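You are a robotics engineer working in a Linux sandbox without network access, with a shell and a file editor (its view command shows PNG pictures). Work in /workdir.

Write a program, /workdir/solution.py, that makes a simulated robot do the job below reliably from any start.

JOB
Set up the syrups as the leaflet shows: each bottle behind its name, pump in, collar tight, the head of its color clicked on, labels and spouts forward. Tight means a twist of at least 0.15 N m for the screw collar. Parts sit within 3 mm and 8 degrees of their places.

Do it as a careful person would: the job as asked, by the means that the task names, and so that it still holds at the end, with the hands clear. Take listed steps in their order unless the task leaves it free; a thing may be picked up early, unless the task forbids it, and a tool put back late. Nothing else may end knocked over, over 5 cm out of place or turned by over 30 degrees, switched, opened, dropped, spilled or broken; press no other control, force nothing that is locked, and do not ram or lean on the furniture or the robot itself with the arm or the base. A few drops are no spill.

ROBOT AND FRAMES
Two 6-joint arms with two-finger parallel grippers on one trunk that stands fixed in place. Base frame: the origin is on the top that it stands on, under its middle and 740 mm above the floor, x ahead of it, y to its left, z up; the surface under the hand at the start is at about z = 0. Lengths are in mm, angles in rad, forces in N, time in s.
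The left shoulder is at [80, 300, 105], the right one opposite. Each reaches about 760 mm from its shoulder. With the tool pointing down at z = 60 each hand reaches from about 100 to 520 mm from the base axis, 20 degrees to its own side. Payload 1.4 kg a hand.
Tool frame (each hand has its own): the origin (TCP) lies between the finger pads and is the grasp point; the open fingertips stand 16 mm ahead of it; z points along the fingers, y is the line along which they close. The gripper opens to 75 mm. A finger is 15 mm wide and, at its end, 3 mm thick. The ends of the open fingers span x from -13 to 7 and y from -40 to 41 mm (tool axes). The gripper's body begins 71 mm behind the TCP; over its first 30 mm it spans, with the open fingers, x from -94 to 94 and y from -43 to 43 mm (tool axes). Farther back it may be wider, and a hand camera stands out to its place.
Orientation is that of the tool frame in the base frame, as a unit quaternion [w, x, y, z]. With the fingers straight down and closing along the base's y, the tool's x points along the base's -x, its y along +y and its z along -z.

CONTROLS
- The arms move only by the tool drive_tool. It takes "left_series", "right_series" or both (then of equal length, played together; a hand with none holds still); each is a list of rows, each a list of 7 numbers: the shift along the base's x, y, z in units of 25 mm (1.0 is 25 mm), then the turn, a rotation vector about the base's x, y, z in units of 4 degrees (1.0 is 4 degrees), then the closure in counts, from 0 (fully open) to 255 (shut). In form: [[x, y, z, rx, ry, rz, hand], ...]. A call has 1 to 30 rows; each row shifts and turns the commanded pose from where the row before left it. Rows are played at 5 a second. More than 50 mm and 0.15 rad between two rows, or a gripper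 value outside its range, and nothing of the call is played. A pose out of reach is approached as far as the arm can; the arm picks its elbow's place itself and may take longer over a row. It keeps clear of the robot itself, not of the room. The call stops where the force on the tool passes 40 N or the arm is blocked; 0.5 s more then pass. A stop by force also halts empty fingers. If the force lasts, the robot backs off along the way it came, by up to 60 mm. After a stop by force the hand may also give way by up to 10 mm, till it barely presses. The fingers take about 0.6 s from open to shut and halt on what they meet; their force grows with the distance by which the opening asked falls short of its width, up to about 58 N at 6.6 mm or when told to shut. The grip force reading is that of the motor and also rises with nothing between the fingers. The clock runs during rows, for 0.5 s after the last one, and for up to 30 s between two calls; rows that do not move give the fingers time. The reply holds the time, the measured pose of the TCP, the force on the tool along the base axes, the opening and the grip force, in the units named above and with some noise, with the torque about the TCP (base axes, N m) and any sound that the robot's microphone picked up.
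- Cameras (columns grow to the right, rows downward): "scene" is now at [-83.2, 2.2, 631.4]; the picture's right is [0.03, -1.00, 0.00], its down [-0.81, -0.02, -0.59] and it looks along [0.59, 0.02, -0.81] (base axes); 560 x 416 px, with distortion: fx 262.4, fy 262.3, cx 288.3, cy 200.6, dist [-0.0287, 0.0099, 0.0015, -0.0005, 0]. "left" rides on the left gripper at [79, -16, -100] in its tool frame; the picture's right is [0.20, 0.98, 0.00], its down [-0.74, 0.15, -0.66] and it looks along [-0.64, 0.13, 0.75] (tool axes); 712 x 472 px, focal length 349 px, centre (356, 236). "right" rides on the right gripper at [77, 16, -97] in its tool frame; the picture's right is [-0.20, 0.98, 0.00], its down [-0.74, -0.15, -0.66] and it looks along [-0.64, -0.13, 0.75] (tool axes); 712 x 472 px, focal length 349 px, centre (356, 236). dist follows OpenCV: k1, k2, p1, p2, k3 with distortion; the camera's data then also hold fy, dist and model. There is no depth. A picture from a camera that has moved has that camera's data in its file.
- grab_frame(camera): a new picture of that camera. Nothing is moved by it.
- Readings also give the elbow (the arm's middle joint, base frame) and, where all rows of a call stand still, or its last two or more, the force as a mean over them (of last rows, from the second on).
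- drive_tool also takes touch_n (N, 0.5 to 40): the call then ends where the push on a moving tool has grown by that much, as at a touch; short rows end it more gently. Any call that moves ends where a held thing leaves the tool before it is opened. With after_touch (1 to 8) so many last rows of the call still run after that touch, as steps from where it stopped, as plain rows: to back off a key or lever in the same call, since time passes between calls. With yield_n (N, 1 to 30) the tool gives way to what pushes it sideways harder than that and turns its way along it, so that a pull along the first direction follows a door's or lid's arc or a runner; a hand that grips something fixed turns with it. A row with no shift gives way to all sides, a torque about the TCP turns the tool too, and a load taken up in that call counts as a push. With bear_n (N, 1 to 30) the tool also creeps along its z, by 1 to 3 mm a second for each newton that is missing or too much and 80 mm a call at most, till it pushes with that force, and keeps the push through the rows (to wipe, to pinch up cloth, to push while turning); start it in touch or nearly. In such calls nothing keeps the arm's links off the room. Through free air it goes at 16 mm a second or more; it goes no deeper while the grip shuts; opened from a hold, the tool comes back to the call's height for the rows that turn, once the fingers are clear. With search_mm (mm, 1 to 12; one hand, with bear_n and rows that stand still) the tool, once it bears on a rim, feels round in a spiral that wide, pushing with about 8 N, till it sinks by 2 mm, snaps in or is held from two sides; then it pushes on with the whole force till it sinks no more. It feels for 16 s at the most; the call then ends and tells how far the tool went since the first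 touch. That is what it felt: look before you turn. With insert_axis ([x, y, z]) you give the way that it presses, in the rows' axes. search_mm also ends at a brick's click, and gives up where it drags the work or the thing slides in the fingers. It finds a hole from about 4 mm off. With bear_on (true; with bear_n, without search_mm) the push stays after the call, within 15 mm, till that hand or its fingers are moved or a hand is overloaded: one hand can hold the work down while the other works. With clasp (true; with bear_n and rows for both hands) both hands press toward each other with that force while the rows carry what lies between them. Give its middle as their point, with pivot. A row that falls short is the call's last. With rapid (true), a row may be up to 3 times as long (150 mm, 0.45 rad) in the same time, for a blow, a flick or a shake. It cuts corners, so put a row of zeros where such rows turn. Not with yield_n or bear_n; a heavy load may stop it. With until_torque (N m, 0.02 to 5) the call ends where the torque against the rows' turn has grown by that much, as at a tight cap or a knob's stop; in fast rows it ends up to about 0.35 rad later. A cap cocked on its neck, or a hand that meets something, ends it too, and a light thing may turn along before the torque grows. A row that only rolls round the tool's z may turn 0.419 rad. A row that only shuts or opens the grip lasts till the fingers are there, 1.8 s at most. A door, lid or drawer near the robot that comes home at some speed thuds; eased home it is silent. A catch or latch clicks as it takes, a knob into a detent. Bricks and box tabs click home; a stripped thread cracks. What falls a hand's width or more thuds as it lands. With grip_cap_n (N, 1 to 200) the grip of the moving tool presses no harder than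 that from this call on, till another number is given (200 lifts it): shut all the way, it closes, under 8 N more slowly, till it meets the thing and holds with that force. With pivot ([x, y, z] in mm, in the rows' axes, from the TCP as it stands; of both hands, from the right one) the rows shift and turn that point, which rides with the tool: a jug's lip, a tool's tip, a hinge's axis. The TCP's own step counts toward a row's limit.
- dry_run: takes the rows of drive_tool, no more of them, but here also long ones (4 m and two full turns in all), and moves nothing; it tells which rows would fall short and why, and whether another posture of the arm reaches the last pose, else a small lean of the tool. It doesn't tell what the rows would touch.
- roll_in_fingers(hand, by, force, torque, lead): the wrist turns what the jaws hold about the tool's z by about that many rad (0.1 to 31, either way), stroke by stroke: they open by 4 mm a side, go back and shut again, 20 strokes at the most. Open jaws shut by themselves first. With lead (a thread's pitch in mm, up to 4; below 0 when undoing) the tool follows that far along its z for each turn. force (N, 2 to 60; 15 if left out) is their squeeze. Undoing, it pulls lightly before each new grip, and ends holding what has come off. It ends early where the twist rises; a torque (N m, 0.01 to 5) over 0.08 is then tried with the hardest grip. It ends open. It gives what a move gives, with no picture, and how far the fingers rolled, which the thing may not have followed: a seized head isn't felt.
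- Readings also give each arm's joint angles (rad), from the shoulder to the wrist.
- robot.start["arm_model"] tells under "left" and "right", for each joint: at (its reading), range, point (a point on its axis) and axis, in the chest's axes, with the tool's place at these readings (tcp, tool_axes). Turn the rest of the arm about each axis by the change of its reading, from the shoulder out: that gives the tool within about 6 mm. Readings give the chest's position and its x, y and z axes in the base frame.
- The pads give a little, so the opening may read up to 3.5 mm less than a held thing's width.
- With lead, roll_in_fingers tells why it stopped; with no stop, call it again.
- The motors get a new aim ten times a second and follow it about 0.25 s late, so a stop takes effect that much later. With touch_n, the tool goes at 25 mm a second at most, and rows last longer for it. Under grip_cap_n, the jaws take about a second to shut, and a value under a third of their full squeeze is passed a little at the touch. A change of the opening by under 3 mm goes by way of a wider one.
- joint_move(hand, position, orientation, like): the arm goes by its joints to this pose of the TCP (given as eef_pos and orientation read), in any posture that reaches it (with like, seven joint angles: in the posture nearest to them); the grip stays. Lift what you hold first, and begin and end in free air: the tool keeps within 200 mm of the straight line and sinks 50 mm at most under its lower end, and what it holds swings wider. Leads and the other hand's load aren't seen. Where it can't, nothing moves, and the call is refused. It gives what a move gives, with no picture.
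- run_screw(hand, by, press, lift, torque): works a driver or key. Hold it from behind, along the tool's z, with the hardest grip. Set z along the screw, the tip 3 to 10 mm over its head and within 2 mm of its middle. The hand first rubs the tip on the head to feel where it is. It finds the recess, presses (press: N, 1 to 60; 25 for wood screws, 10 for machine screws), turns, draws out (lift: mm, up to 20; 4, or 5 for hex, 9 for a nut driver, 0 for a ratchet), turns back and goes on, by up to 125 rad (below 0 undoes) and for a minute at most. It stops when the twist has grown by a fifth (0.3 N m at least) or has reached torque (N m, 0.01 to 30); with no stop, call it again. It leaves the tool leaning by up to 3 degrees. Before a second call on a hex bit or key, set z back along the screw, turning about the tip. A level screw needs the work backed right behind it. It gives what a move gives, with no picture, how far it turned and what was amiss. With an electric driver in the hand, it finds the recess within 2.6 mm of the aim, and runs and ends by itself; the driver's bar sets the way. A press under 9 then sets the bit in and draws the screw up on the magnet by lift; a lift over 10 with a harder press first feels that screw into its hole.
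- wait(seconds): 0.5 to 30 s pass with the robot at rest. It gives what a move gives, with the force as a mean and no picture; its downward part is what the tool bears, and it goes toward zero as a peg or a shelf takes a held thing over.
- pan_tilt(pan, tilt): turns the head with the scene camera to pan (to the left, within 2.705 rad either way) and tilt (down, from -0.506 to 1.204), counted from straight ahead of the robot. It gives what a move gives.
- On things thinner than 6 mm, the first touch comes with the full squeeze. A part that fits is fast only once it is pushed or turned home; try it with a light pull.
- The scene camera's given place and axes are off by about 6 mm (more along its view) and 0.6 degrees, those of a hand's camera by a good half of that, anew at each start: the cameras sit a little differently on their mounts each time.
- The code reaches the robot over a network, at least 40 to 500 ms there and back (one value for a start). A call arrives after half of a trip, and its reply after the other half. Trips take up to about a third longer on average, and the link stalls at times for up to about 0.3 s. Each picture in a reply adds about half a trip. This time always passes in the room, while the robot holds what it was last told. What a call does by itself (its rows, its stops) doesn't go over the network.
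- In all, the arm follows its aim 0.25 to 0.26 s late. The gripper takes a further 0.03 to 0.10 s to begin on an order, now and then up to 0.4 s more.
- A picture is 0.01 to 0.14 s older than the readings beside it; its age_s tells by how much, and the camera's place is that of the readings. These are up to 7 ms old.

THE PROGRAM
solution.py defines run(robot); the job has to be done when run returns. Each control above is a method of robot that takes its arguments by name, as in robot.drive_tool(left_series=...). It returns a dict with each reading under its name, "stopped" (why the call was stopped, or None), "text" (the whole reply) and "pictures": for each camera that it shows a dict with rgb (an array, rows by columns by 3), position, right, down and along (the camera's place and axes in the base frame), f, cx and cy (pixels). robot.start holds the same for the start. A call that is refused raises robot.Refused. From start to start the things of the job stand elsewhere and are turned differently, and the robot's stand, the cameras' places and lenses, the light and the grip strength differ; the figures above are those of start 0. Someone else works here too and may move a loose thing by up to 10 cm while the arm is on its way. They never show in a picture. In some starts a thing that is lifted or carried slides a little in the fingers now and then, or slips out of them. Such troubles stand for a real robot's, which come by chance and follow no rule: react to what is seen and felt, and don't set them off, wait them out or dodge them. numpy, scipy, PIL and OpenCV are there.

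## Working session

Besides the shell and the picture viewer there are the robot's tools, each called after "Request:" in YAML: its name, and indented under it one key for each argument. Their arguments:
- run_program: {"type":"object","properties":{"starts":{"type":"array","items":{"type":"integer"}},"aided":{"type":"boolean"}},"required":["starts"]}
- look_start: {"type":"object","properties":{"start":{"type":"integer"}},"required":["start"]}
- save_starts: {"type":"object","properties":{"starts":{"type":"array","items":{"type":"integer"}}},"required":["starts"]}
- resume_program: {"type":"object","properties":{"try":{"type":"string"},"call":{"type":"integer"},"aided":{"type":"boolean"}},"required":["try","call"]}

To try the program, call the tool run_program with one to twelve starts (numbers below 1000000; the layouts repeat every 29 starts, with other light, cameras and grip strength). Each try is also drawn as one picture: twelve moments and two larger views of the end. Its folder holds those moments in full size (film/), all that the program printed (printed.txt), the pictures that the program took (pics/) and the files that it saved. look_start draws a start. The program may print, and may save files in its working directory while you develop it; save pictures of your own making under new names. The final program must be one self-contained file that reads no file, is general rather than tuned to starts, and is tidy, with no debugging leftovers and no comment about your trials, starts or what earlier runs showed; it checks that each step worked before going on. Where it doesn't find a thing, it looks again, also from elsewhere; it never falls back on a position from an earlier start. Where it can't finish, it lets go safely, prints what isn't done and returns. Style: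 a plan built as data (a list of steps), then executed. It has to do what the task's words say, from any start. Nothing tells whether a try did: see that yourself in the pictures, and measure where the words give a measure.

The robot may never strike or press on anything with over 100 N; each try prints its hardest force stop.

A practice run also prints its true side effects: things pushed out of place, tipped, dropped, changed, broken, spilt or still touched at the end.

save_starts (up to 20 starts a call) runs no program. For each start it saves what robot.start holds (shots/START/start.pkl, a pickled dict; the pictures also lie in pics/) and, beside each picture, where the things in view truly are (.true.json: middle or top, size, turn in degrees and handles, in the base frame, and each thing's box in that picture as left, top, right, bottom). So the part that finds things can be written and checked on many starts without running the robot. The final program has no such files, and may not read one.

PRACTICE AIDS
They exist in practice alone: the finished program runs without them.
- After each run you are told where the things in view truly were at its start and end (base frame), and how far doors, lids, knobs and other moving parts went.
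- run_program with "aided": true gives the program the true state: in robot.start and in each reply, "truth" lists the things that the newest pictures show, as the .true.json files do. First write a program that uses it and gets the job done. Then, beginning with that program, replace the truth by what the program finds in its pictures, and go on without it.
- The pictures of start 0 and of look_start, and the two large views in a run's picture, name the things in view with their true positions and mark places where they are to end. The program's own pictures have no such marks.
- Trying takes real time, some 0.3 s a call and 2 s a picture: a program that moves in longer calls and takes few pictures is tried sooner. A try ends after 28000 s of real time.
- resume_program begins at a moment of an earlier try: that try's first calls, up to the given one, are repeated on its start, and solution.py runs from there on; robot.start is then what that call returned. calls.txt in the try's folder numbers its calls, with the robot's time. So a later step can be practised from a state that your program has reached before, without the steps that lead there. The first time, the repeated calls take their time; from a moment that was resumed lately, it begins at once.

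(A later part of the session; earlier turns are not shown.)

```bash
cd /workdir; cat src/20_view.py src/30_shapes.py
```

```text
# ---------------------------------------------------------------- pictures

HUES = {"lemon": 85, "raspberry": -8, "mint": 143, "lavender": -68}
LEAST_COLOUR = {"lemon": (0.55, 1.0), "raspberry": (0.5, 0.85),
                "mint": (0.42, 0.7), "lavender": (0.3, 0.55)}

# A finger's corners: x and z in the tool frame, y outward from its inner face.
FINGER_PIECES = (
    [(5, 0, 16), (-6, 0, 16), (5, 3, 16), (7, 0, -1), (-21, 0, -1), (7, 7, -1), (-19, 6, -1)],
    [(7, 0, -1), (-21, 0, -1), (7, 7, -1), (7, 0, -35), (-47, 0, -35), (7, 19, -35)],
    [(7, 0, -35), (-47, 0, -35), (7, 19, -35), (7, 0, -64), (7, 26, -53), (7, 26, -64),
     (-85, 0, -64), (-85, 26, -64)],
)
PALM_CORNERS = [(x, y, z) for x in (8, -88) for y in (-66, 66) for z in (-60, -95)]


class View:
    """A picture with the camera's pose, and what the camera's own hand hides in it."""

    def __init__(self, picture, camera, tool=None, opening=0.0):
        self.rgb = picture["rgb"]
        self.focal = vec(picture["f"], picture.get("fy", picture["f"]))
        self.centre = vec(picture["cx"], picture["cy"]) - 0.5
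        self.radial = np.asarray(picture.get("dist", (0, 0)), float)[:2]
        self.camera, self.tool, self.opening = camera, tool, opening
        self._maps = {}

    def _stretch(self, xy):
        r2 = np.minimum((xy ** 2).sum(-1, keepdims=True), 4.0)
        return 1 + self.radial[0] * r2 + self.radial[1] * r2 ** 2

    def project(self, points, camera=None):
        camera = camera or self.camera
        local = (points - camera.p) @ camera.R
        xy = local[..., :2] / np.maximum(local[..., 2:], 1e-2)
        return xy * self._stretch(xy) * self.focal + self.centre

    def rays(self, pixels):
        seen = xy = (np.asarray(pixels, float) - self.centre) / self.focal
        for _ in range(4):
            xy = seen / self._stretch(xy)
        return unit(np.concatenate([xy, np.ones_like(xy[..., :1])], -1) @ self.camera.R.T)

    def at_height(self, pixels, z):
        rays = self.rays(pixels)
        return self.camera.p + rays * (z - self.camera.p[2]) / np.minimum(rays[..., 2:], -1e-3)

    def silhouette(self, pieces):
        """A mask of convex pieces, each given by its corners in the base frame."""
        mask = np.zeros(self.rgb.shape[:2], np.uint8)
        for corners in pieces:
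            if ((corners - self.camera.p) @ self.camera.R[:, 2]).min() > 5:
                pixels = np.clip(self.project(corners), -5000, 5000).round().astype(np.int32)
                cv2.fillConvexPoly(mask, cv2.convexHull(pixels), 1)
        return mask

    def map(self, name):
        if name not in self._maps:
            self._maps[name] = self._make_map(name).astype(np.float32)
        return self._maps[name]

    def _make_map(self, name):
        if name == "smooth":
            return cv2.GaussianBlur(self.rgb.astype(np.float32), (0, 0), 0.7)
        if name == "grey":
            return self.map("smooth").mean(2)
        if name == "chroma":
            log = np.log(self.map("smooth") + 4)
            return np.dstack([log[..., 0] - log[..., 1] - 0.19, log[..., 1] - log[..., 2] - 0.22])
        if name == "open":
            if self.tool is None:
                return np.ones(self.rgb.shape[:2])
            pieces = [(np.array(piece) + (0, self.opening / 2, 0)) * (1, side, 1)
                      for piece in FINGER_PIECES for side in (1, -1)] + [PALM_CORNERS]
            hand = self.silhouette([self.tool(piece) for piece in pieces])
            return 1 - cv2.dilate(hand, np.ones((5, 5), np.uint8))
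        if name == "dark":
            value = self.map("smooth").max(2)
            return ramp(value / np.percentile(value[::4, ::4], 90), 0.55, 0.3)
        chroma = self.map("chroma")
        off = np.abs(wrap(np.arctan2(chroma[..., 1], chroma[..., 0]) - HUES[name] * DEG))
        return ramp(norm(chroma), *LEAST_COLOUR[name]) * ramp(off, 32 * DEG, 20 * DEG)

    def sample(self, name, pixels):
        pixels = np.asarray(pixels, np.float32)
        flat = np.clip(pixels.reshape(-1, 2), -10, 5000)
        grid = np.resize(flat, (len(flat) // 1000 + 1, 1000, 2))
        values = cv2.remap(self.map(name), grid, None, cv2.INTER_LINEAR)
        values = values.reshape((-1,) + values.shape[2:])[:len(flat)]
        return values.reshape(pixels.shape[:-1] + values.shape[1:])

    def shows(self, pixels):
        """Which pixels lie inside the picture and are not hidden by the hand."""
        size = self.rgb.shape[1::-1]
        inside = ((pixels > 2) & (pixels < np.array(size) - 3)).all(-1)
        return inside & (self.sample("open", pixels) > 0.5)


# ------------------------------------------------------------ edge fitting

@dataclass
class Edge:
    """Points along an expected edge, with its direction and the way out of the surface.

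    look names the map in which the inner side stands out, or is "any" or "ridge"."""
    points: np.ndarray
    along: np.ndarray
    outward: np.ndarray
    look: str


def line_edge(start, end, outward, look, count=8):
    start, end = vec(*start), vec(*end)
    steps = (np.arange(count)[:, None] + 0.5) / count
    return Edge(start + steps * (end - start), np.tile(unit(end - start), (count, 1)),
                np.tile(vec(*outward), (count, 1)), look)


def arc_edge(radius, z, first, last, look, outward=None, count=14):
    """An arc about the z axis; the way out is away from the axis unless it is given."""
    angles = first + (np.arange(count) + 0.5) / count * (last - first)
    radial = np.stack([np.cos(angles), np.sin(angles), 0 * angles], 1)
    out = radial if outward is None else np.tile(outward, (count, 1))
    return Edge(radius * radial + z * UP, radial[:, [1, 0, 2]] * (-1, 1, 1), out, look)


def facing(eye, radius):
    """The range of angles over which a cylinder about the z axis faces the eye."""
    half = np.arccos(min(radius / max(np.hypot(eye[0], eye[1]), 1e-6), 0.99))
    return bearing(eye) - half, bearing(eye) + half


def side_edges(eye, radius, low, high, look, count=8, top_radius=None):
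    return [line_edge(radius * toward(a) + low * UP, (top_radius or radius) * toward(a) + high * UP,
                      toward(a), look, count) for a in facing(eye, radius)]


def end_edge(eye, radius, z, sign, look, count=14):
    """The outline of a cylinder's top (sign 1) or bottom (sign -1)."""
    first, last = facing(eye, radius)
    if (eye[2] - z) * sign > 0:
        first, last = last, first + 2 * np.pi
    return arc_edge(radius, z, first, last, look, sign * UP, count)


def moved(edges, by):
    return [Edge(e.points + by, e.along, e.outward, e.look) for e in edges]


def shape_pixels(view, shape, pose, camera=None):
    eye = pose.inverse()((camera or view.camera).p)
    return view.project(pose(np.vstack([e.points for e in shape(eye)])), camera)


def match_edges(view, shape, pose, reach, hidden=None):
    """Search across each expected edge point for the picture's edge.

    Gives the pixels found, the directions searched, how clear each find is (0 to 1),
    and which points were in sight."""
    edges = shape(pose.inverse()(view.camera.p))
    points, along, outward = (np.vstack([getattr(e, k) for e in edges])
                              for k in ("points", "along", "outward"))
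    looks = np.concatenate([[e.look] * len(e.points) for e in edges])
    pixels = view.project(pose(points))
    across = unit(view.project(pose(points + 0.1 * along)) - pixels)[:, ::-1] * (1, -1)
    out = view.project(pose(points + 0.1 * outward)) - pixels
    across *= np.where((across * out).sum(1) < 0, -1, 1)[:, None]
    offsets = np.arange(-reach - 3, reach + 3.1, 0.5)
    track = pixels[:, None] + offsets[:, None] * across[:, None]
    colour = view.sample("smooth", track)
    shown = view.shows(track)

    def ahead(values, steps):
        return np.roll(values, -steps, 1)

    change = norm(ahead(colour, 1) - ahead(colour, -1))
    gate = np.ones_like(change)
    for look in set(looks) - {"any"}:
        rows = looks == look
        if look == "ridge":
            grey = colour[rows].mean(2)
            change[rows] = np.maximum(2 * grey - ahead(grey, 4) - ahead(grey, -4), 0)
            gate[rows] = ramp(grey - np.maximum(ahead(grey, 5), ahead(grey, -5)), 0, 4)
        else:
            like = view.sample(look, track[rows])
            gate[rows] = ahead(like, -5) * (1 - 0.85 * ahead(like, 5))
    clear = gate * change / np.sqrt(colour.mean(2) + 20) * ahead(shown, 3) * ahead(shown, -3)
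    peak = (change >= ahead(change, 1)) & (change > ahead(change, -1)) & (abs(offsets) <= reach)
    score = np.sqrt(clear) * peak * np.exp(-0.7 * (offsets / reach) ** 2)
    rows, best = np.arange(len(points)), np.clip(score.argmax(1), 1, len(offsets) - 2)
    before, at, after = (change[rows, best + k] for k in (-1, 0, 1))
    fine = np.clip(0.25 * (after - before) / np.maximum(2 * at - before - after, 1e-6), -0.3, 0.3)
    in_sight = shown[:, len(offsets) // 2]
    if hidden is not None:
        in_sight = in_sight & ~hidden(view, pose(points))
    weight = ramp(clear[rows, best], 0.15, 0.7) * peak[rows, best] * in_sight
    return pixels + (offsets[best] + fine)[:, None] * across, across, weight, in_sight


@dataclass
class Fit:
    pose: Pose
    support: float      # the share of the edge points in sight that met an edge
    count: int          # how many met one


def fit_shape(shape, guess, spread, views, reaches=(12, 8, 5, 3, 2), hidden=None):
    """Move a shape from its guessed pose until its edges lie on those in the views.

    spread: how far the guess may be off in x, y, z (mm) and about these axes (degrees)."""
    spread = vec(*spread) * vec(1, 1, 1, DEG, DEG, DEG)
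    free = np.eye(6)[spread > 0] * spread
    x = np.zeros(len(free))
    for reach in reaches:
        found, across, weight, in_sight = (np.concatenate(part) for part in zip(
            *[match_edges(v, shape, guess.nudged(x @ free), reach, hidden) for v in views]))

        def misses(x):
            pixels = np.vstack([shape_pixels(v, shape, guess.nudged(x @ free)) for v in views])
            return ((pixels - found) * across).sum(1)

        miss = misses(x)
        slope = np.array([(misses(x + 1e-3 * e) - miss) / 1e-3 for e in np.eye(len(x))]).T
        for scale in np.geomspace(reach, max(0.15 * reach, 0.6), 5):
            w = weight / (1 + (miss / scale) ** 2) ** 2
            step = -np.linalg.solve(slope.T * w @ slope + np.eye(len(x)), slope.T @ (w * miss) + x)
            x, miss = x + step, miss + slope @ step
    met = int(((abs(miss) < 1.5) & (weight > 0.1)).sum())
    return Fit(guess.nudged(x @ free), met / max(in_sight.sum(), 1), met)


# ------------------------------------------------------------------ shapes
# Each thing's frame has its origin in the middle of its foot, z up, and x toward its back.

FLAVOURS = tuple(HUES)
CUP_SPACING, CUP_RADIUS, CUP_RIM, CUP_FLOOR = 80.0, 29.6, 44.0, 14.0
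BOARD_FRONT, BOARD_BACK, BOARD_HALF = -56.0, 38.0, 165.0
TAG_FOOT, TAG_TOP, TAG_HALF = (-53.8, 16.6), (-35.0, 35.0), 36.0
BOTTLE_RADIUS, BOTTLE_HEIGHT, NECK_RADIUS = 26.0, 155.0, 14.0
SLEEVE = (33.0, 97.0)
PUMP_FLANGE, PUMP_BOSS, PUMP_LENGTH = 126.0, 148.0, 170.0
STAND_TOP, PUMP_SPACING = 135.0, 50.0
COLLAR_RADIUS, COLLAR_HEIGHT = 17.8, 20.0
HEAD_RADIUS, SKIRT_RADIUS, HEAD_HEIGHT, SPOUT_LENGTH = 13.0, 10.6, 24.0, 41.0


def finger_shape(opening):
    edges = []
    for side in (1, -1):
        y = side * opening / 2
        edges += [line_edge((-12.5, y, 8), (-39.5, y, -25), (-1, 0, 1), "any", 16),
                  line_edge((6, y + side * 9.0, -12), (6, y + side * 22.5, -48), (0, side, 0), "any", 16)]
    return lambda eye: edges


def cup_offset(slot):
    return vec(0, (1.5 - slot) * CUP_SPACING, 0)


def rack_shape(names):
    """names: the flavour on each tag, from left to right."""
    (foot_x, foot_z), (top_x, top_z) = TAG_FOOT, TAG_TOP

    def shape(eye):
        edges = [line_edge((BOARD_FRONT, -160, 0), (BOARD_FRONT, 160, 0), (-1, 0, -1), "dark", 16)]
        for slot, name in enumerate(names):
            cup = [arc_edge(CUP_RADIUS, CUP_RIM, 0, 2 * np.pi, "ridge", count=20),
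                   line_edge((foot_x, -32, foot_z), (foot_x, 32, foot_z), (-1, 0, -1), name),
                   line_edge((top_x, -32, top_z), (top_x, 32, top_z), (1, 0, 1), name),
                   line_edge((BOARD_BACK, -40, CUP_FLOOR), (BOARD_BACK, 40, CUP_FLOOR),
                             (1, 0, 1), "dark", 5)]
            cup += [line_edge((foot_x, s * TAG_HALF, foot_z), (top_x, s * TAG_HALF, top_z),
                              (0, s, 0), name, 5)
                    for s in (1, -1) if s * (eye - cup_offset(slot))[1] < TAG_HALF]
            edges += moved(cup, cup_offset(slot))
        return edges
    return shape


def bottle_shape(name):
    def shape(eye):
        front = facing(eye, BOTTLE_RADIUS)
        return side_edges(eye, BOTTLE_RADIUS, *SLEEVE, name, 14) + [
            arc_edge(BOTTLE_RADIUS, SLEEVE[0], *front, name, -UP),
            arc_edge(BOTTLE_RADIUS, SLEEVE[1], *front, name, UP)]
    return shape


def collar_shape(eye):
    return side_edges(eye, COLLAR_RADIUS, 2, 18, "dark", 6) + [
        end_edge(eye, 17.0, COLLAR_HEIGHT, 1, "dark", 18), end_edge(eye, 17.2, 0, -1, "dark", 18)]


def head_body_shape(name):
    def shape(eye):
        return side_edges(eye, SKIRT_RADIUS, 1, 12, name, 6) + [
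            end_edge(eye, SKIRT_RADIUS, 0, -1, name), end_edge(eye, HEAD_RADIUS, 23.2, 1, name)]
    return shape
```

```bash
cd /workdir; cat src/40_calib.py; cat dev/tools.py dev/cal0.py tmp/mk.py
```

```text
# ------------------------------------------------------------- calibration

# How far an arm may be off: joint zeros, its base's place, and its camera on the hand.
ARM_SPREAD = np.concatenate([vec(1.5, 1.5, 1.5, 4, 4, 4) * DEG, [10, 10, 10], vec(.3, .3, .01) * DEG,
                             [5, 5, 5], vec(.4, .4, .4) * DEG])
VIEW_SLACK = vec(0.3, 0.3, 0.3, 0.06 * DEG, 0.06 * DEG, 0.06 * DEG)


def read_pose(reply, hand):
    w, x, y, z = reply[hand + "_orientation"]
    return Pose(vec(*reply[hand + "_eef_pos"]), Rotation.from_quat([x, y, z, w]).as_matrix())


def read_camera(picture):
    axes = np.array([picture["right"], picture["down"], picture["along"]]).T
    return Pose(vec(*picture["position"]), Rotation.from_matrix(axes).as_matrix())


class ArmModel:
    """Relates the motors' angles to where the fingers and the camera truly are."""

    def __init__(self, start, hand):
        self.hand = hand
        joints = np.array(start["arm_model"][hand]["point"])
        self.base = vec(joints[0, 0], joints[0, 1], joints[1, 2] + round(start["chest position"][2]))
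        self.given_mount = read_pose(start, hand).inverse() @ read_camera(start["pictures"][hand])
        self.errors = np.zeros(18)
        self.load = 0.0

    def foot(self, errors=None):
        return Pose(self.base).nudged((self.errors if errors is None else errors)[6:12])

    def mount(self, errors=None):
        return self.given_mount.nudged((self.errors if errors is None else errors)[12:])

    def posture(self, q, errors=None):
        """The true pose of the tool and the true places of the joints."""
        errors = self.errors if errors is None else errors
        tool, points, _ = chain(np.zeros(3), q + errors[:6] + sag(self.base, q, self.load))
        foot = self.foot(errors)
        return foot @ tool, foot(points)

    def tool(self, q, errors=None):
        return self.posture(q, errors)[0]

    def camera(self, q, errors=None):
        return self.tool(q, errors) @ self.mount(errors)

    def motors_for(self, pose):
        q = solve_joints(np.zeros(3), self.foot().inverse() @ pose)
        if q is None:
            return None
        q = q - self.errors[:6]
        return q - sag(self.base, q, self.load)

    def view(self, picture, opening):
        q = solve_joints(self.base, read_camera(picture) @ self.given_mount.inverse())
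        view = View(picture, self.camera(q), self.tool(q), opening)
        view.model, view.q = self, q
        return view

    def fit_mount(self, views):
        """Place the camera on the hand by the outline of the open fingers."""
        first = views[0]
        picture = dict(rgb=np.mean([v.rgb for v in views], 0), f=first.focal[0],
                       cx=first.centre[0] + 0.5, cy=first.centre[1] + 0.5)
        mean, shape = View(picture, self.given_mount), finger_shape(first.opening)
        fits = [fit_shape(shape, Pose(self.given_mount.R @ shift), (5, 5, 5, .3, .3, .3), [mean])
                for shift in itertools.product((-4, 0, 4), (-4, 0, 4), (-10, 0, 10))]
        best = max(fits, key=lambda fit: match_edges(mean, shape, fit.pose, 1)[2].sum())
        self.errors[12:] = self.given_mount.gap_to(best.pose.inverse() @ self.given_mount)
        return best.support > 0.85


def find_tracks(views):
    """Points seen in three or more views: their places, and (view, point, pixel) of each sighting."""
    sift = cv2.SIFT_create(1500, contrastThreshold=0.015, enable_precise_upscale=True)
    pixels, looks = [], []
    for view in views:
        mask = cv2.erode(view.map("open").astype(np.uint8), np.ones((21, 21), np.uint8))
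        keys, described = sift.detectAndCompute(cv2.cvtColor(view.rgb, cv2.COLOR_RGB2GRAY), mask)
        pixels.append(np.array([k.pt for k in keys]))
        looks.append(unit(np.sqrt(described)) if len(keys) > 20 else None)
    parent = {}

    def root(node):
        while parent.setdefault(node, node) != node:
            node = parent[node]
        return node

    for i, j in itertools.combinations([k for k, d in enumerate(looks) if d is not None], 2):
        apart = 2 - 2 * looks[i] @ looks[j].T
        nearest, two = apart.argmin(1), np.partition(apart, 1, axis=1)
        mine = np.flatnonzero((two[:, 0] < 0.6 * two[:, 1])
                              & (apart.argmin(0)[nearest] == np.arange(len(nearest))))
        if len(mine) < 15:
            continue
        a, b = ((pixels[k][m] - views[k].centre) / views[k].focal
                for k, m in ((i, mine), (j, nearest[mine])))
        agree = cv2.findEssentialMat(a, b, np.eye(3), cv2.RANSAC, 0.99, 0.003, 100)[1]
        if agree is not None and agree.sum() >= 15:
            for m in mine[agree.ravel() > 0]:
                parent[root((i, m))] = root((j, nearest[m]))
    groups = {}
    for node in list(parent):
        groups.setdefault(root(node), []).append(node)
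    points, sightings = [], []
    for group in groups.values():
        if len(group) < 3 or len({i for i, _ in group}) < len(group):
            continue
        rays = np.array([views[i].rays(pixels[i][m]) for i, m in group])
        eyes = np.array([views[i].camera.p for i, _ in group])
        across = np.eye(3) - rays[:, :, None] * rays[:, None]
        if np.linalg.eigvalsh(across.sum(0))[0] < 0.03:
            continue
        point = np.linalg.solve(across.sum(0), np.einsum("nij,nj->i", across, eyes))
        depth = ((point - eyes) * rays).sum(1)
        if 60 < depth.min() < 1000 and (depth > 0.97 * norm(point - eyes)).all():
            sightings += [(i, len(points), *pixels[i][m]) for i, m in group]
            points.append(point)
    return np.reshape(points, (-1, 3)), np.reshape(sightings, (-1, 4))


def pixel_slopes(view, points):
    """How the points' pixels change with their place (n, 2, 3) and with the camera (n, 2, 6)."""
    reach = points - view.camera.p
    local = reach @ view.camera.R
    flat = np.concatenate([np.tile(np.eye(2), (len(points), 1, 1)),
                           -(local[:, :2] / local[:, 2:])[:, :, None]], 2)
    by_place = flat * (view.focal[0] / local[:, 2])[:, None, None] @ view.camera.R.T
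    return by_place, np.concatenate([-by_place, np.cross(by_place, reach[:, None])], 2)


class Calibration:
    """Adjusts both arm models until all their pictures agree with each other and with the table."""

    def __init__(self, models, views):
        self.models, self.views = models, views
        self.spreads = []
        for model in models:
            placed = model.fit_mount([v for v in views if v.model is model])
            self.spreads.append(ARM_SPREAD * np.repeat([1, 0.1 if placed else 1, 0.5], [12, 3, 3]))
        self.expected = [model.errors.copy() for model in models]
        for view in views:
            view.camera, view.tool = view.model.camera(view.q), view.model.tool(view.q)
        self.points, self.sightings = find_tracks(views)
        if len(self.points) < 60:
            raise Failure("too little texture in view to calibrate the arms")
        for scale in np.geomspace(25, 0.7, 12):
            self.step(scale, [], 0)

    def anchor(self, things):
        """Tie the models to the table by things that are known to stand on it."""
        for reach in (8, 6, 4, 3, 2, 2):
            self.step(0.7, things, reach)

    def step(self, scale, things, reach):
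        """One Gauss-Newton step over the cameras, the arm errors, the things and the points."""
        arms_at = 6 * len(self.views)
        things_at = arms_at + 18 * len(self.models)
        size = things_at + 3 * len(things)
        normal, pull = 1e-3 * np.eye(size), np.zeros(size)
        point_normal = np.tile(1e-3 * np.eye(3), (len(self.points), 1, 1))
        point_pull = np.zeros((len(self.points), 3))
        coupling = np.zeros((len(self.points), 3, size))

        def add(columns, slope, miss, weight):
            normal[np.ix_(columns, columns)] += slope.T * weight @ slope
            pull[columns] -= slope.T @ (weight * miss)

        for i, view in enumerate(self.views):
            own = np.arange(6 * i, 6 * i + 6)
            seen = self.sightings[self.sightings[:, 0] == i]
            which = seen[:, 1].astype(int)
            miss = view.project(self.points[which]) - seen[:, 2:]
            weight = 4 / (1 + (norm(miss) / scale) ** 2)
            by_place, by_camera = pixel_slopes(view, self.points[which])
            add(own, by_camera.reshape(-1, 6), miss.ravel(), np.repeat(weight, 2))
            weighted = by_place.transpose(0, 2, 1) * weight[:, None, None]
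            point_normal[which] += weighted @ by_place
            point_pull[which] -= np.einsum("nij,nj->ni", weighted, miss)
            coupling[which, :, 6 * i:6 * i + 6] = weighted @ by_camera

            model = view.model
            told = model.camera(view.q)
            by_errors = np.array([told.gap_to(model.camera(view.q, model.errors + e))
                                  for e in 1e-4 * np.eye(18)]).T / 1e-4
            miss = told.gap_to(view.camera)
            trust = 1 / (1 + norm(miss / VIEW_SLACK) ** 2 / (25 * scale ** 2 + 12))
            add(np.r_[own, arms_at + 18 * self.models.index(model) + np.arange(18)],
                np.hstack([np.eye(6), -by_errors]), miss, trust / VIEW_SLACK ** 2)

            for k, thing in enumerate(things):
                found, across, weight, _ = match_edges(view, thing.shape, thing.pose, reach)
                eye = thing.pose.inverse()(view.camera.p)
                points = thing.pose(np.vstack([e.points for e in thing.shape(eye)]))
                use = weight > 0
                miss = ((view.project(points) - found) * across).sum(1)[use]
                by_place, by_camera = (np.einsum("ni,nij->nj", across[use], s)
                                       for s in pixel_slopes(view, points[use]))
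                by_turn = (by_place * np.cross(UP, points[use] - thing.pose.p)).sum(1)
                add(np.r_[own, things_at + 3 * k + np.arange(3)],
                    np.column_stack([by_camera, by_place[:, :2], by_turn * thing.has_corners]), miss,
                    0.5 * weight[use] / (1 + (miss / (0.4 * reach)) ** 2) ** 2)
        for k, model in enumerate(self.models):
            add(arms_at + 18 * k + np.arange(18), np.eye(18), model.errors - self.expected[k],
                self.spreads[k] ** -2.0)
        inverse = np.linalg.inv(point_normal)
        solved = (inverse @ coupling).reshape(-1, size)
        change = np.linalg.solve(normal - coupling.reshape(-1, size).T @ solved,
                                 pull - solved.T @ point_pull.ravel())
        self.points += np.einsum("nij,nj->ni", inverse, point_pull - coupling @ change)
        for k, model in enumerate(self.models):
            model.errors += change[arms_at + 18 * k:][:18]
        for i, view in enumerate(self.views):
            view.camera = view.camera.nudged(change[6 * i:][:6])
            view.tool = view.camera @ view.model.mount().inverse()
        for k, thing in enumerate(things):
            x, y, turn = change[things_at + 3 * k:][:3]
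            thing.pose = thing.pose.nudged(vec(x, y, 0, 0, 0, turn))

    def misfit(self):
        """The typical distance between a camera as seen and as the arm model gives it."""
        return np.median([norm(v.model.camera(v.q).p - v.camera.p) for v in self.views])


import pickle,glob,sys,time,json
for f in sorted(glob.glob('/workdir/src/[1-9]*.py')): exec(compile(open(f).read(),f,'exec'))
np.set_printoptions(precision=2,suppress=True,linewidth=220)
def bright(v,g=1.5): return (255*np.clip(v.rgb*(g/255),0,1)**.8).astype(np.uint8)
def overlay(v,items,S=1,crop=None,g=1.5,mask=False):
    im=bright(v,g)
    if mask: im[cv2.Canny((v.map('open')*255).astype(np.uint8),50,100)>0]=(255,0,0)
    im=cv2.resize(im,None,fx=S,fy=S,interpolation=cv2.INTER_CUBIC);P=[]
    for shape,pose in items:
        px=shape_pixels(v,shape,pose);P.append(px); f,a,w,s=match_edges(v,shape,pose,2)
        for p,ww,ss in zip(px,w,s):
            if abs(p).max()<3000: cv2.circle(im,tuple(((p+.5)*S*8-4).astype(int)),8 if S>1 else 5,(0,255,255) if ww>.1 else (255,0,255) if ss else (90,90,255),-1,cv2.LINE_AA,3)
    if crop:
        c=np.clip(np.median(np.vstack(P),0),crop,np.array(v.rgb.shape[1::-1])-crop); im=im[int((c[1]-crop[1])*S):int((c[1]+crop[1])*S),int((c[0]-crop[0])*S):int((c[0]+crop[0])*S)]
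    return np.ascontiguousarray(im[::-1,::-1]) if v.tool is not None else im
def tile(rows,f='/workdir/tmp/a.png'):
    def pad(i,h,w): return np.pad(i,((0,h-i.shape[0]),(0,w-i.shape[1]),(0,0)))
    R=[np.hstack([pad(i,max(j.shape[0] for j in r),i.shape[1]+2) for i in r]) for r in rows if r]
    cv2.imwrite(f,np.vstack([pad(r,r.shape[0]+2,max(j.shape[1] for j in R)) for r in R])[...,::-1])
def fit_free(make,x0,sig,views,reaches=(8,5,3,2,2),hidden=None):
    "make(x)->(shape,pose)"
    x0=np.array(x0,float);sig=np.array(sig,float);z=np.zeros(len(x0))
    for reach in reaches:
        found,across,weight,ins=(np.concatenate(p) for p in zip(*[match_edges(v,*make(x0+z*sig),reach,hidden) for v in views]))
        f=lambda z:((np.vstack([shape_pixels(v,*make(x0+z*sig)) for v in views])-found)*across).sum(1)
        r=f(z);J=np.array([(f(z+1e-3*e)-r)/1e-3 for e in np.eye(len(z))]).T
        for s in np.geomspace(reach,max(.15*reach,.6),5):
            w=weight/(1+(r/s)**2)**2;d=-np.linalg.solve(J.T*w@J+np.eye(len(z)),J.T@(w*r)+z);z=z+d;r=r+J@d
    print('  support %.2f'%(((abs(r)<1.5)&(weight>.1)).sum()/ins.sum()),'med %.2f'%np.median(abs(r[weight>.1])),end=' ')
    return x0+z*sig
def oldviews(run):
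    g={};exec(open('/workdir/dev/cal0.py').read(),g)
    return [View(dict(rgb=v['rgb'],f=349.,cx=356,cy=236),Pose(v['p'],v['R']),Pose(v['tp'],v['tR']),v['r'][v['h']+'_gripper_width']) for v in g['calviews'](run)]
exec(open('/workdir/dev/fitm.py').read().split("for run in")[0])
CAL={'left':([-0.98,0.37,-0.88,1.38,-0.87,1.59],[0,.02,.14,.16,.52,.21],[6.57,.39,-4.67],[-.02,.07,0]),'right':([-0.4,0.14,0.18,2.4,0.82,3.45],[0,.01,.09,.18,1.02,.27],[6.74,1.67,-9.62],[-.03,-.34,.05])}
def calviews(run):
    log,V=load(run); st=pickle.load(open('/workdir/shots/0/start.pkl','rb'))
    for v in V:
        h=v['h'];c=st['pictures'][h];R=q2R(st[h+'_orientation']);mp=R.T@(c['position']-st[h+'_eef_pos']);mR=R.T@np.array([c['right'],c['down'],c['along']]).T
        R=Rot.from_matrix(v['R']@mR.T).as_matrix(); q=ik(h,v['p']-R@mp,R); a=[np.array(u) for u in CAL[h]]
        p,R=fk(h,q+(a[0]+a[1]*gtorque(h,q))*D); v['tp'],v['tR']=p,R; v['p']=p+R@(mp+a[2]);v['R']=R@ex(a[3]*D)@mR
    return V
def sample(v,X,gain=1.6):
    uv=(proj(v,X)-.5).astype(np.float32); im=cv2.remap(v['rgb'],uv[...,0],uv[...,1],cv2.INTER_CUBIC); return (255*np.clip(im*gain/255,0,1)**.8).astype(np.uint8)
def section(v,c,r,z0,z1,S=4,u=None,step=10,gain=1.6):
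    "picture resampled on the upright plane through c that faces the camera"
    if u is None: d=np.array(c)[:2]-v['p'][:2];d/=np.linalg.norm(d);u=np.array([d[1],-d[0],0])
    a,z=np.meshgrid(np.arange(-r,r,1/S),np.arange(z1,z0,-1/S)); im=sample(v,np.array([c[0],c[1],0])+a[...,None]*u+z[...,None]*[0,0,1],gain)
    for zz in range(int(np.ceil(z0/step))*step,int(z1)+1,step):
        cv2.putText(im,str(zz),(0,int((z1-zz)*S)+4),0,.35,(255,255,0))
        for aa in range(-(r//step)*step,r+1,step): cv2.circle(im,(int((aa+r)*S),int((z1-zz)*S)),1,(0,255,255) if aa else (255,0,0),-1)
    return im
def plan(v,c,r,z,S=4,step=10):
    y,x=np.meshgrid(np.arange(r,-r,-1/S),np.arange(r,-r,-1/S)); im=sample(v,np.stack([x+c[0],y+c[1],x*0+z],-1))
    for a in range(-(r//step)*step,r+1,step):
        for b in range(-(r//step)*step,r+1,step): cv2.circle(im,(int((a+r)*S),int((b+r)*S)),1,(0,255,255) if a and b else (255,0,0),-1)
    return im
def tile(rows,f='/workdir/tmp/a.png'):
    def pad(i,h,w): return np.pad(i,((0,h-i.shape[0]),(0,w-i.shape[1]),(0,0)))
    R=[np.hstack([pad(i,max(j.shape[0] for j in r),i.shape[1]+2) for i in r]) for r in rows]
    cv2.imwrite(f,np.vstack([pad(r,r.shape[0]+2,max(j.shape[1] for j in R)) for r in R])[...,::-1])
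import sys, numpy as np
from PIL import Image, ImageDraw
# usage: mk.py out cols scale files...
out,cols,sc=sys.argv[1],int(sys.argv[2]),float(sys.argv[3])
ims=[]
for f in sys.argv[4:]:
    im=Image.open(f).convert('RGB')
    if 'scene' not in f and 'film' not in f and 'pics' in f: im=im.rotate(180)
    im=im.resize((int(im.width*sc),int(im.height*sc)),Image.LANCZOS)
    ImageDraw.Draw(im).text((3,3),f.split('/')[-1],fill=(255,255,0))
    ims.append(im)
w=max(i.width for i in ims);h=max(i.height for i in ims)
M=Image.new('RGB',(w*cols,h*((len(ims)+cols-1)//cols)))
for k,i in enumerate(ims): M.paste(i,(w*(k%cols),h*(k//cols)))
M.save(out)
```

```bash
cd /workdir; cat dev/kin.py dev/x0.py dev/x1.py dev/e4.py; cat tmp/t.py
```

```text
import numpy as np, time, pickle
from scipy.spatial.transform import Rotation as Rot
def q2R(q): return Rot.from_quat([q[1],q[2],q[3],q[0]]).as_matrix()
def Rx(a): c,s=np.cos(a),np.sin(a); return np.array([[1,0,0],[0,c,-s],[0,s,c]])
def Ry(a): c,s=np.cos(a),np.sin(a); return np.array([[c,0,s],[0,1,0],[-s,0,c]])
def Rz(a): c,s=np.cos(a),np.sin(a); return np.array([[c,-s,0],[s,c,0],[0,0,1]])
def rv(R): return Rot.from_matrix(R).as_rotvec()
def ex(v): return Rot.from_rotvec(v).as_matrix()
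D=np.pi/180
def ori(yaw,tilt=0,roll=0):
    "fingers lean by tilt toward heading yaw"
    return Rz(yaw*D)@Ry(np.pi-tilt*D)@Rz(roll*D)
BASE={'left':np.array([60.,300,105]),'right':np.array([60.,-300,105])}
LO=np.array([-2.58,-1.536,0.035,-1.536,-1.536,-2.059]); HI=np.array([2.58,2.059,3.054,1.536,1.536,2.059])
L1,L2A,L2B,L3,L4,OFF=264.,245.,60.,74.,166.3,44.
def chain(h,q):
    A=Rz(q[0]); p1=BASE[h]+A@[20,0,0]
    B=A@Ry(q[1]); p2=p1+B@[0,0,L1]
    C=B@Ry(q[2]); p3=p2+C@[-L2B,0,L2A]
    E=C@Ry(q[3]); p4=p3+E@[0,0,L3]
    F=E@Rx(q[4]); G=F@Rz(q[5]); p=p4+G@[OFF,0,L4]
    return p,G,[BASE[h],p1,p2,p3,p4,p4],[A[:,2],A[:,1],A[:,1],A[:,1],E[:,0],F[:,2]]
def fk(h,q): return chain(h,q)[:2]
def ik(h,p,R):
    w=p-R@[OFF,0,L4]-BASE[h]
    q0=np.arctan2(w[1],w[0]); M=Rz(-q0)@R
    q4=-np.arcsin(np.clip(M[1,2],-1,1)); phi=np.arctan2(M[0,2],M[2,2]); q5=np.arctan2(M[1,0],M[1,1])
    if phi<-0.5: phi+=2*np.pi
    r=np.hypot(w[0],w[1])-20-L3*np.sin(phi); z=w[2]-L3*np.cos(phi)
    L2=np.hypot(L2A,L2B); c=(r*r+z*z-L1*L1-L2*L2)/(2*L1*L2)
    if abs(c)>0.995: return None
    e=np.arccos(c); q1=np.arctan2(r,z)-np.arctan2(L2*np.sin(e),L1+L2*np.cos(e)); q2=e+np.arctan2(L2B,L2A)
    return np.array([q0,q1,q2,phi-q1-q2,q4,q5])
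def margin(q): return -1 if q is None else min((q-LO).min(),(HI-q).min())
def readq(h,r):
    a=r[h+'_joint angles']; s=1 if h=='right' else -1
    return np.array([s*a[0],a[1],a[3],a[4],s*(a[5]-np.pi/2),s*a[6]])
class Bot:
    def __init__(s,robot):
        s.r=robot; s.last=robot.start; s.log=[('start',robot.start)]
        s.cmd={h:[np.array(s.last[h+'_eef_pos']),q2R(s.last[h+'_orientation'])] for h in('left','right')}
        s.g={'left':0,'right':0}
    def pose(s,h): return np.array(s.last[h+'_eef_pos']),q2R(s.last[h+'_orientation'])
    def play(s,h,poses,quiet=False,**kw):
        for k in range(0,len(poses),30):
            rows=[];p0,R0=s.cmd[h]
            for p,R in poses[k:k+30]:
                rows.append([*map(float,(p-p0)/25),*map(float,rv(R@R0.T)/D/4),s.g[h]]);p0,R0=p,R
            t=time.time()
            r=s.last=s.r.drive_tool(**{h+'_series':rows},**kw)
            s.cmd[h]=[p0,R0]; s.log.append(('move',h,p0,R0,r))
            pm,Rm=s.pose(h)
            extra=[l for l in r['text'].split('\n') if not l.startswith(('left_','right_','clock','chest','head pan'))and 'allow a turn' not in l]
            if not quiet or extra: print(len(s.log)-1,h,np.round(p0,1),'t',r['clock'],'err',np.round(pm-p0,1),np.round(rv(Rm@R0.T)/D,1),'F',r[h+'_force'],'T',r[h+'_ft_torque'],'w',r[h+'_gripper_width'],r[h+'_finger_force'],extra)
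            if r['stopped']:
                s.cmd[h]=[pm,Rm]; break
        return r
    def line(s,h,p,R=None,step=30,hold=0,**kw):
        p=np.array(p,float);p0,R0=s.cmd[h]
        if R is None: R=R0
        v=rv(R@R0.T); n=int(max(1,np.ceil(np.linalg.norm(p-p0)/step),np.ceil(np.linalg.norm(v)/(0.004*step))))
        poses=[(p0+(p-p0)*k/n,ex(v*k/n)@R0) for k in range(1,n+1)]
        for a in poses: assert margin(ik(h,*a))>0.0,(h,a[0],ik(h,*a))
        return s.play(h,poses+[poses[-1]]*hold,**kw)
    def swing(s,h,p,R,**kw):
        q0=ik(h,*s.cmd[h]);q1=ik(h,np.array(p,float),R); assert margin(q1)>0,(p,q1)
        for n in range(1,200):
            poses=[fk(h,q0+(q1-q0)*k/n) for k in range(n+1)]
            if all(np.linalg.norm(a[0]-b[0])<35 and np.linalg.norm(rv(a[1]@b[1].T))<0.13 for a,b in zip(poses,poses[1:])): break
        return s.play(h,poses[1:]+[poses[-1]],**kw)
    def grip(s,h,g,n=3,**kw):
        s.g[h]=g; return s.play(h,[tuple(s.cmd[h])]*n,**kw)
    def pic(s,c):
        r=s.r.grab_frame(camera=c); s.log.append(('pic',c,r,s.last)); return r
    def save(s): pickle.dump(s.log,open('log.pkl','wb'))
def head(h,p): return np.degrees(np.arctan2(p[1]-BASE[h][1],p[0]-BASE[h][0]))
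import sys
def run(robot):
    sys.stdout=open("out.txt","w",buffering=1)
    np.set_printoptions(suppress=True,linewidth=200)
    b=Bot(robot)
    try: main(b)
    finally: b.save()
def gtorque(h,q):
    p,G,P,A=chain(h,q)
    m=[(1.47,(P[1]+P[2])/2,1),(0.98,(P[2]+P[3])/2,2),(0.47,(P[3]+P[4])/2,3),(0.4,P[4],4),(0.7,P[4]+G@[15,0,75],5)]
    return np.array([sum(np.cross((c-P[j])/1000,[0,0,-9.81*k])@A[j] for k,c,l in m if l>=j) for j in range(6)])
CAL={'left':([-0.98,0.37,-0.88,1.38,-0.87,1.59],[0,.02,.14,.16,.52,.21]),'right':([-0.4,0.14,0.18,2.4,0.82,3.45],[0,.01,.09,.18,1.02,.27])}
def bend(h,q): return (np.array(CAL[h][0])+np.array(CAL[h][1])*gtorque(h,q))*D
def tomotor(h,p,R):
    q=ik(h,np.array(p,float),R); m=q-bend(h,q-bend(h,q)); assert margin(m)>0,(p,m); return fk(h,m)
def totrue(h,p,R):
    q=ik(h,p,R); return fk(h,q+bend(h,q))
def go(b,h,p,R=None,v=30,hold=0,**kw):
    p0,R0=totrue(h,*b.cmd[h]);p=np.array(p,float)
    if R is None: R=R0
    w=rv(R@R0.T);n=int(max(2,np.ceil(1.6*np.linalg.norm(p-p0)/v),np.ceil(1.6*np.linalg.norm(w)/.12)))
    u=(1-np.cos(np.pi*np.arange(1,n+1)/n))/2
    return b.play(h,[tomotor(h,p0+(p-p0)*a,ex(w*a)@R0) for a in list(u)+[1]*hold],**kw)
def settle(b,h,p,R,tol=0.7):
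    p=np.array(p,float); go(b,h,p,R,hold=1,quiet=True)
    for i in range(8):
        pm,Rm=totrue(h,*b.pose(h)); e=p-pm;w=rv(R@Rm.T)
        if np.linalg.norm(e*[1,1,.5])<tol and np.linalg.norm(w)<.4*D: break
        b.line(h,b.cmd[h][0]+.7*e,ex(.7*w)@b.cmd[h][1],hold=1,quiet=True)
    print(len(b.log)-1,'settled',h,p,i,np.round(e,1),np.round(w/D,1),b.last[h+'_force'],b.last[h+'_ft_torque'])
def rel(b,h,d,v=10,**kw):
    p0,R0=totrue(h,*b.cmd[h]); r=go(b,h,p0+d,R0,v,**kw); print('     true tcp',np.round(totrue(h,*b.pose(h))[0],1)); return r
def truth(b,cam,c,r=70):
    T=b.pic(cam)['truth']; T=[t for t in T if np.hypot(t['centre'][0]-c[0],t['centre'][1]-c[1])<r]
    print(len(b.log)-1,'  TRUTH',[(t['name'][-6:],t['centre'],t['yaw'],t['tilt'],t['foot_top_z'],{k:v for k,v in t.items() if k not in('name','centre','yaw','tilt','foot_top_z','size','box')}) for t in T]); return T
def main(b):
    for h in ('left','right'):
        p=b.cmd[h][0]
        b.line(h,[p[0],p[1],150],ori(0,6),quiet=True); b.line(h,[p[0],p[1],240],ori(0,28),quiet=True)
    h='left';R=ori(-10,38)
    go(b,'right',(250,-250,150),ori(50,25),quiet=True)
    go(b,h,(300,252,210),R,quiet=True); T=truth(b,'scene',(332,252),110); c=[t for t in T if 'lavender' in t['name']][0]['centre']
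    settle(b,h,(c[0],c[1],180),R);settle(b,h,(c[0],c[1],145),R); truth(b,h,c)
    b.grip(h,255,5,grip_cap_n=40); truth(b,h,c)
    rel(b,h,(0,0,60)); truth(b,h,c); print(b.r.wait(seconds=1)['left_force']); b.log.append(0)
    go(b,h,(300,130,205),ori(-30,38),quiet=True);R=ori(-55,38);c=(325,-110)
    settle(b,h,(*c,198),R); truth(b,'right',c); truth(b,'left',c)
    for i in range(4): rel(b,h,(0,0,-9))
    for i in range(3): rel(b,h,(0,0,-3))
    truth(b,'right',c); b.grip(h,60); rel(b,h,(0,0,40));truth(b,'left',c)
    go(b,h,(240,10,170),ori(-50,35),quiet=True)
    h='right';R=ori(20,50)
    go(b,h,(420,-270,220),R,quiet=True); T=truth(b,h,(476,-253),150); c=max([t['centre'] for t in T if t['name']=='syrup pump'],key=lambda c:c[1])
    b.grip(h,140);settle(b,h,(c[0],c[1],190),R);settle(b,h,(c[0],c[1],154),R); truth(b,h,c,30)
    b.grip(h,255,5,grip_cap_n=30); truth(b,h,c,30)
    rel(b,h,(0,0,60));truth(b,h,c,30);rel(b,h,(0,0,80));truth(b,h,c,30)
    c=(325,-110);R=ori(35,50)
    settle(b,h,(*c,322),R); truth(b,'left',c); truth(b,h,c)
    for i in range(3): rel(b,h,(0,0,-26))
    settle(b,h,(*c,240),R); truth(b,h,c)
    for i in range(5): rel(b,h,(0,0,-10))
    for i in range(3): rel(b,h,(0,0,-3))
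    truth(b,'left',c); b.grip(h,100); rel(b,h,(0,0,50)); truth(b,h,c); truth(b,'left',c)
exec(open('/workdir/dev/tools.py').read())
from types import SimpleNamespace as NS
def getviews(runs):
    out=[];M=None
    for run,n in runs:
        log=pickle.load(open(f'runs/{run}/log.pkl','rb'));st=log[0][1]
        M=M or {h:ArmModel(st,h) for h in('left','right')}
        out+=[M[e[1]].view(e[2]['pictures'][e[1]],e[3][e[1]+'_gripper_width']) for e in log if e and e[0]=='pic' and e[1]!='scene'][:n]
    return M,out,st
for runs,rk in (([('005_start0',99),('006_start0',65)],(334,10)),([('005_start0',99)],(334,10)),([('005_start22',99)],None),([('005_start13',99)],None)):
    M,V,st=getviews(runs);t=time.time()
    C=Calibration(list(M.values()),V);print(runs,len(C.points),'misfit',C.misfit(),time.time()-t,[e[12:]/[1,1,1,DEG,DEG,DEG] for e in C.expected],[s[12] for s in C.spreads])
    def show():
        for m in M.values(): e=m.errors;print('   ',e[:6]/DEG,e[6:9],e[9:12]/DEG,e[12:15],e[15:]/DEG)
    show()
    T=[];heads=iter(FLAVOURS)
    for t in st['truth']:
        c=t['centre']
        if 'collar' in t['name']: T.append(NS(shape=collar_shape,pose=standing(*c[:2])))
        if 'head' in t['name']: T.append(NS(shape=head_body_shape(next(heads)),pose=standing(*(c+14*toward((t['yaw']+90)*DEG))[:2])))
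        if 'bottle' in t['name']: T.append(NS(shape=bottle_shape(t['name'].split()[0]),pose=standing(*c[:2])))
    for t in T: t.has_corners=0;t.true=t.pose
    sh=max(itertools.product(range(-16,17,8),repeat=2),key=lambda s:sum(fit_shape(t.shape,t.pose.shifted(vec(*s,0)),(5,5,3,0,0,0),V[:26:2],(8,3)).count for t in T[4:9]))
    for t in T: t.pose=fit_shape(t.shape,t.pose.shifted(vec(*sh,0)),(8,8,0,0,0,0),V[:26]).pose
    if rk: T.append(NS(shape=rack_shape(FLAVOURS),pose=fit_shape(rack_shape(FLAVOURS),standing(*rk).shifted(vec(*sh,0)),(8,8,0,0,0,2),V[:26]).pose,true=standing(*rk),has_corners=1))
    t=time.time();C.anchor(T);print('  anchored',C.misfit(),time.time()-t);show()
    print('  ',np.array([t.pose.p-t.true.p for t in T])[:,:2].T.round(1))
    if len(runs)==2:
        for v in V: v._maps={}
        pickle.dump(([dict(rgb=v.rgb,cam=(v.camera.p,v.camera.R),tool=(v.tool.p,v.tool.R),w=v.opening,h=v.model.hand) for v in V],{h:m.errors for h,m in M.items()},C.points),open('tmp/cal0.pkl','wb'))
```

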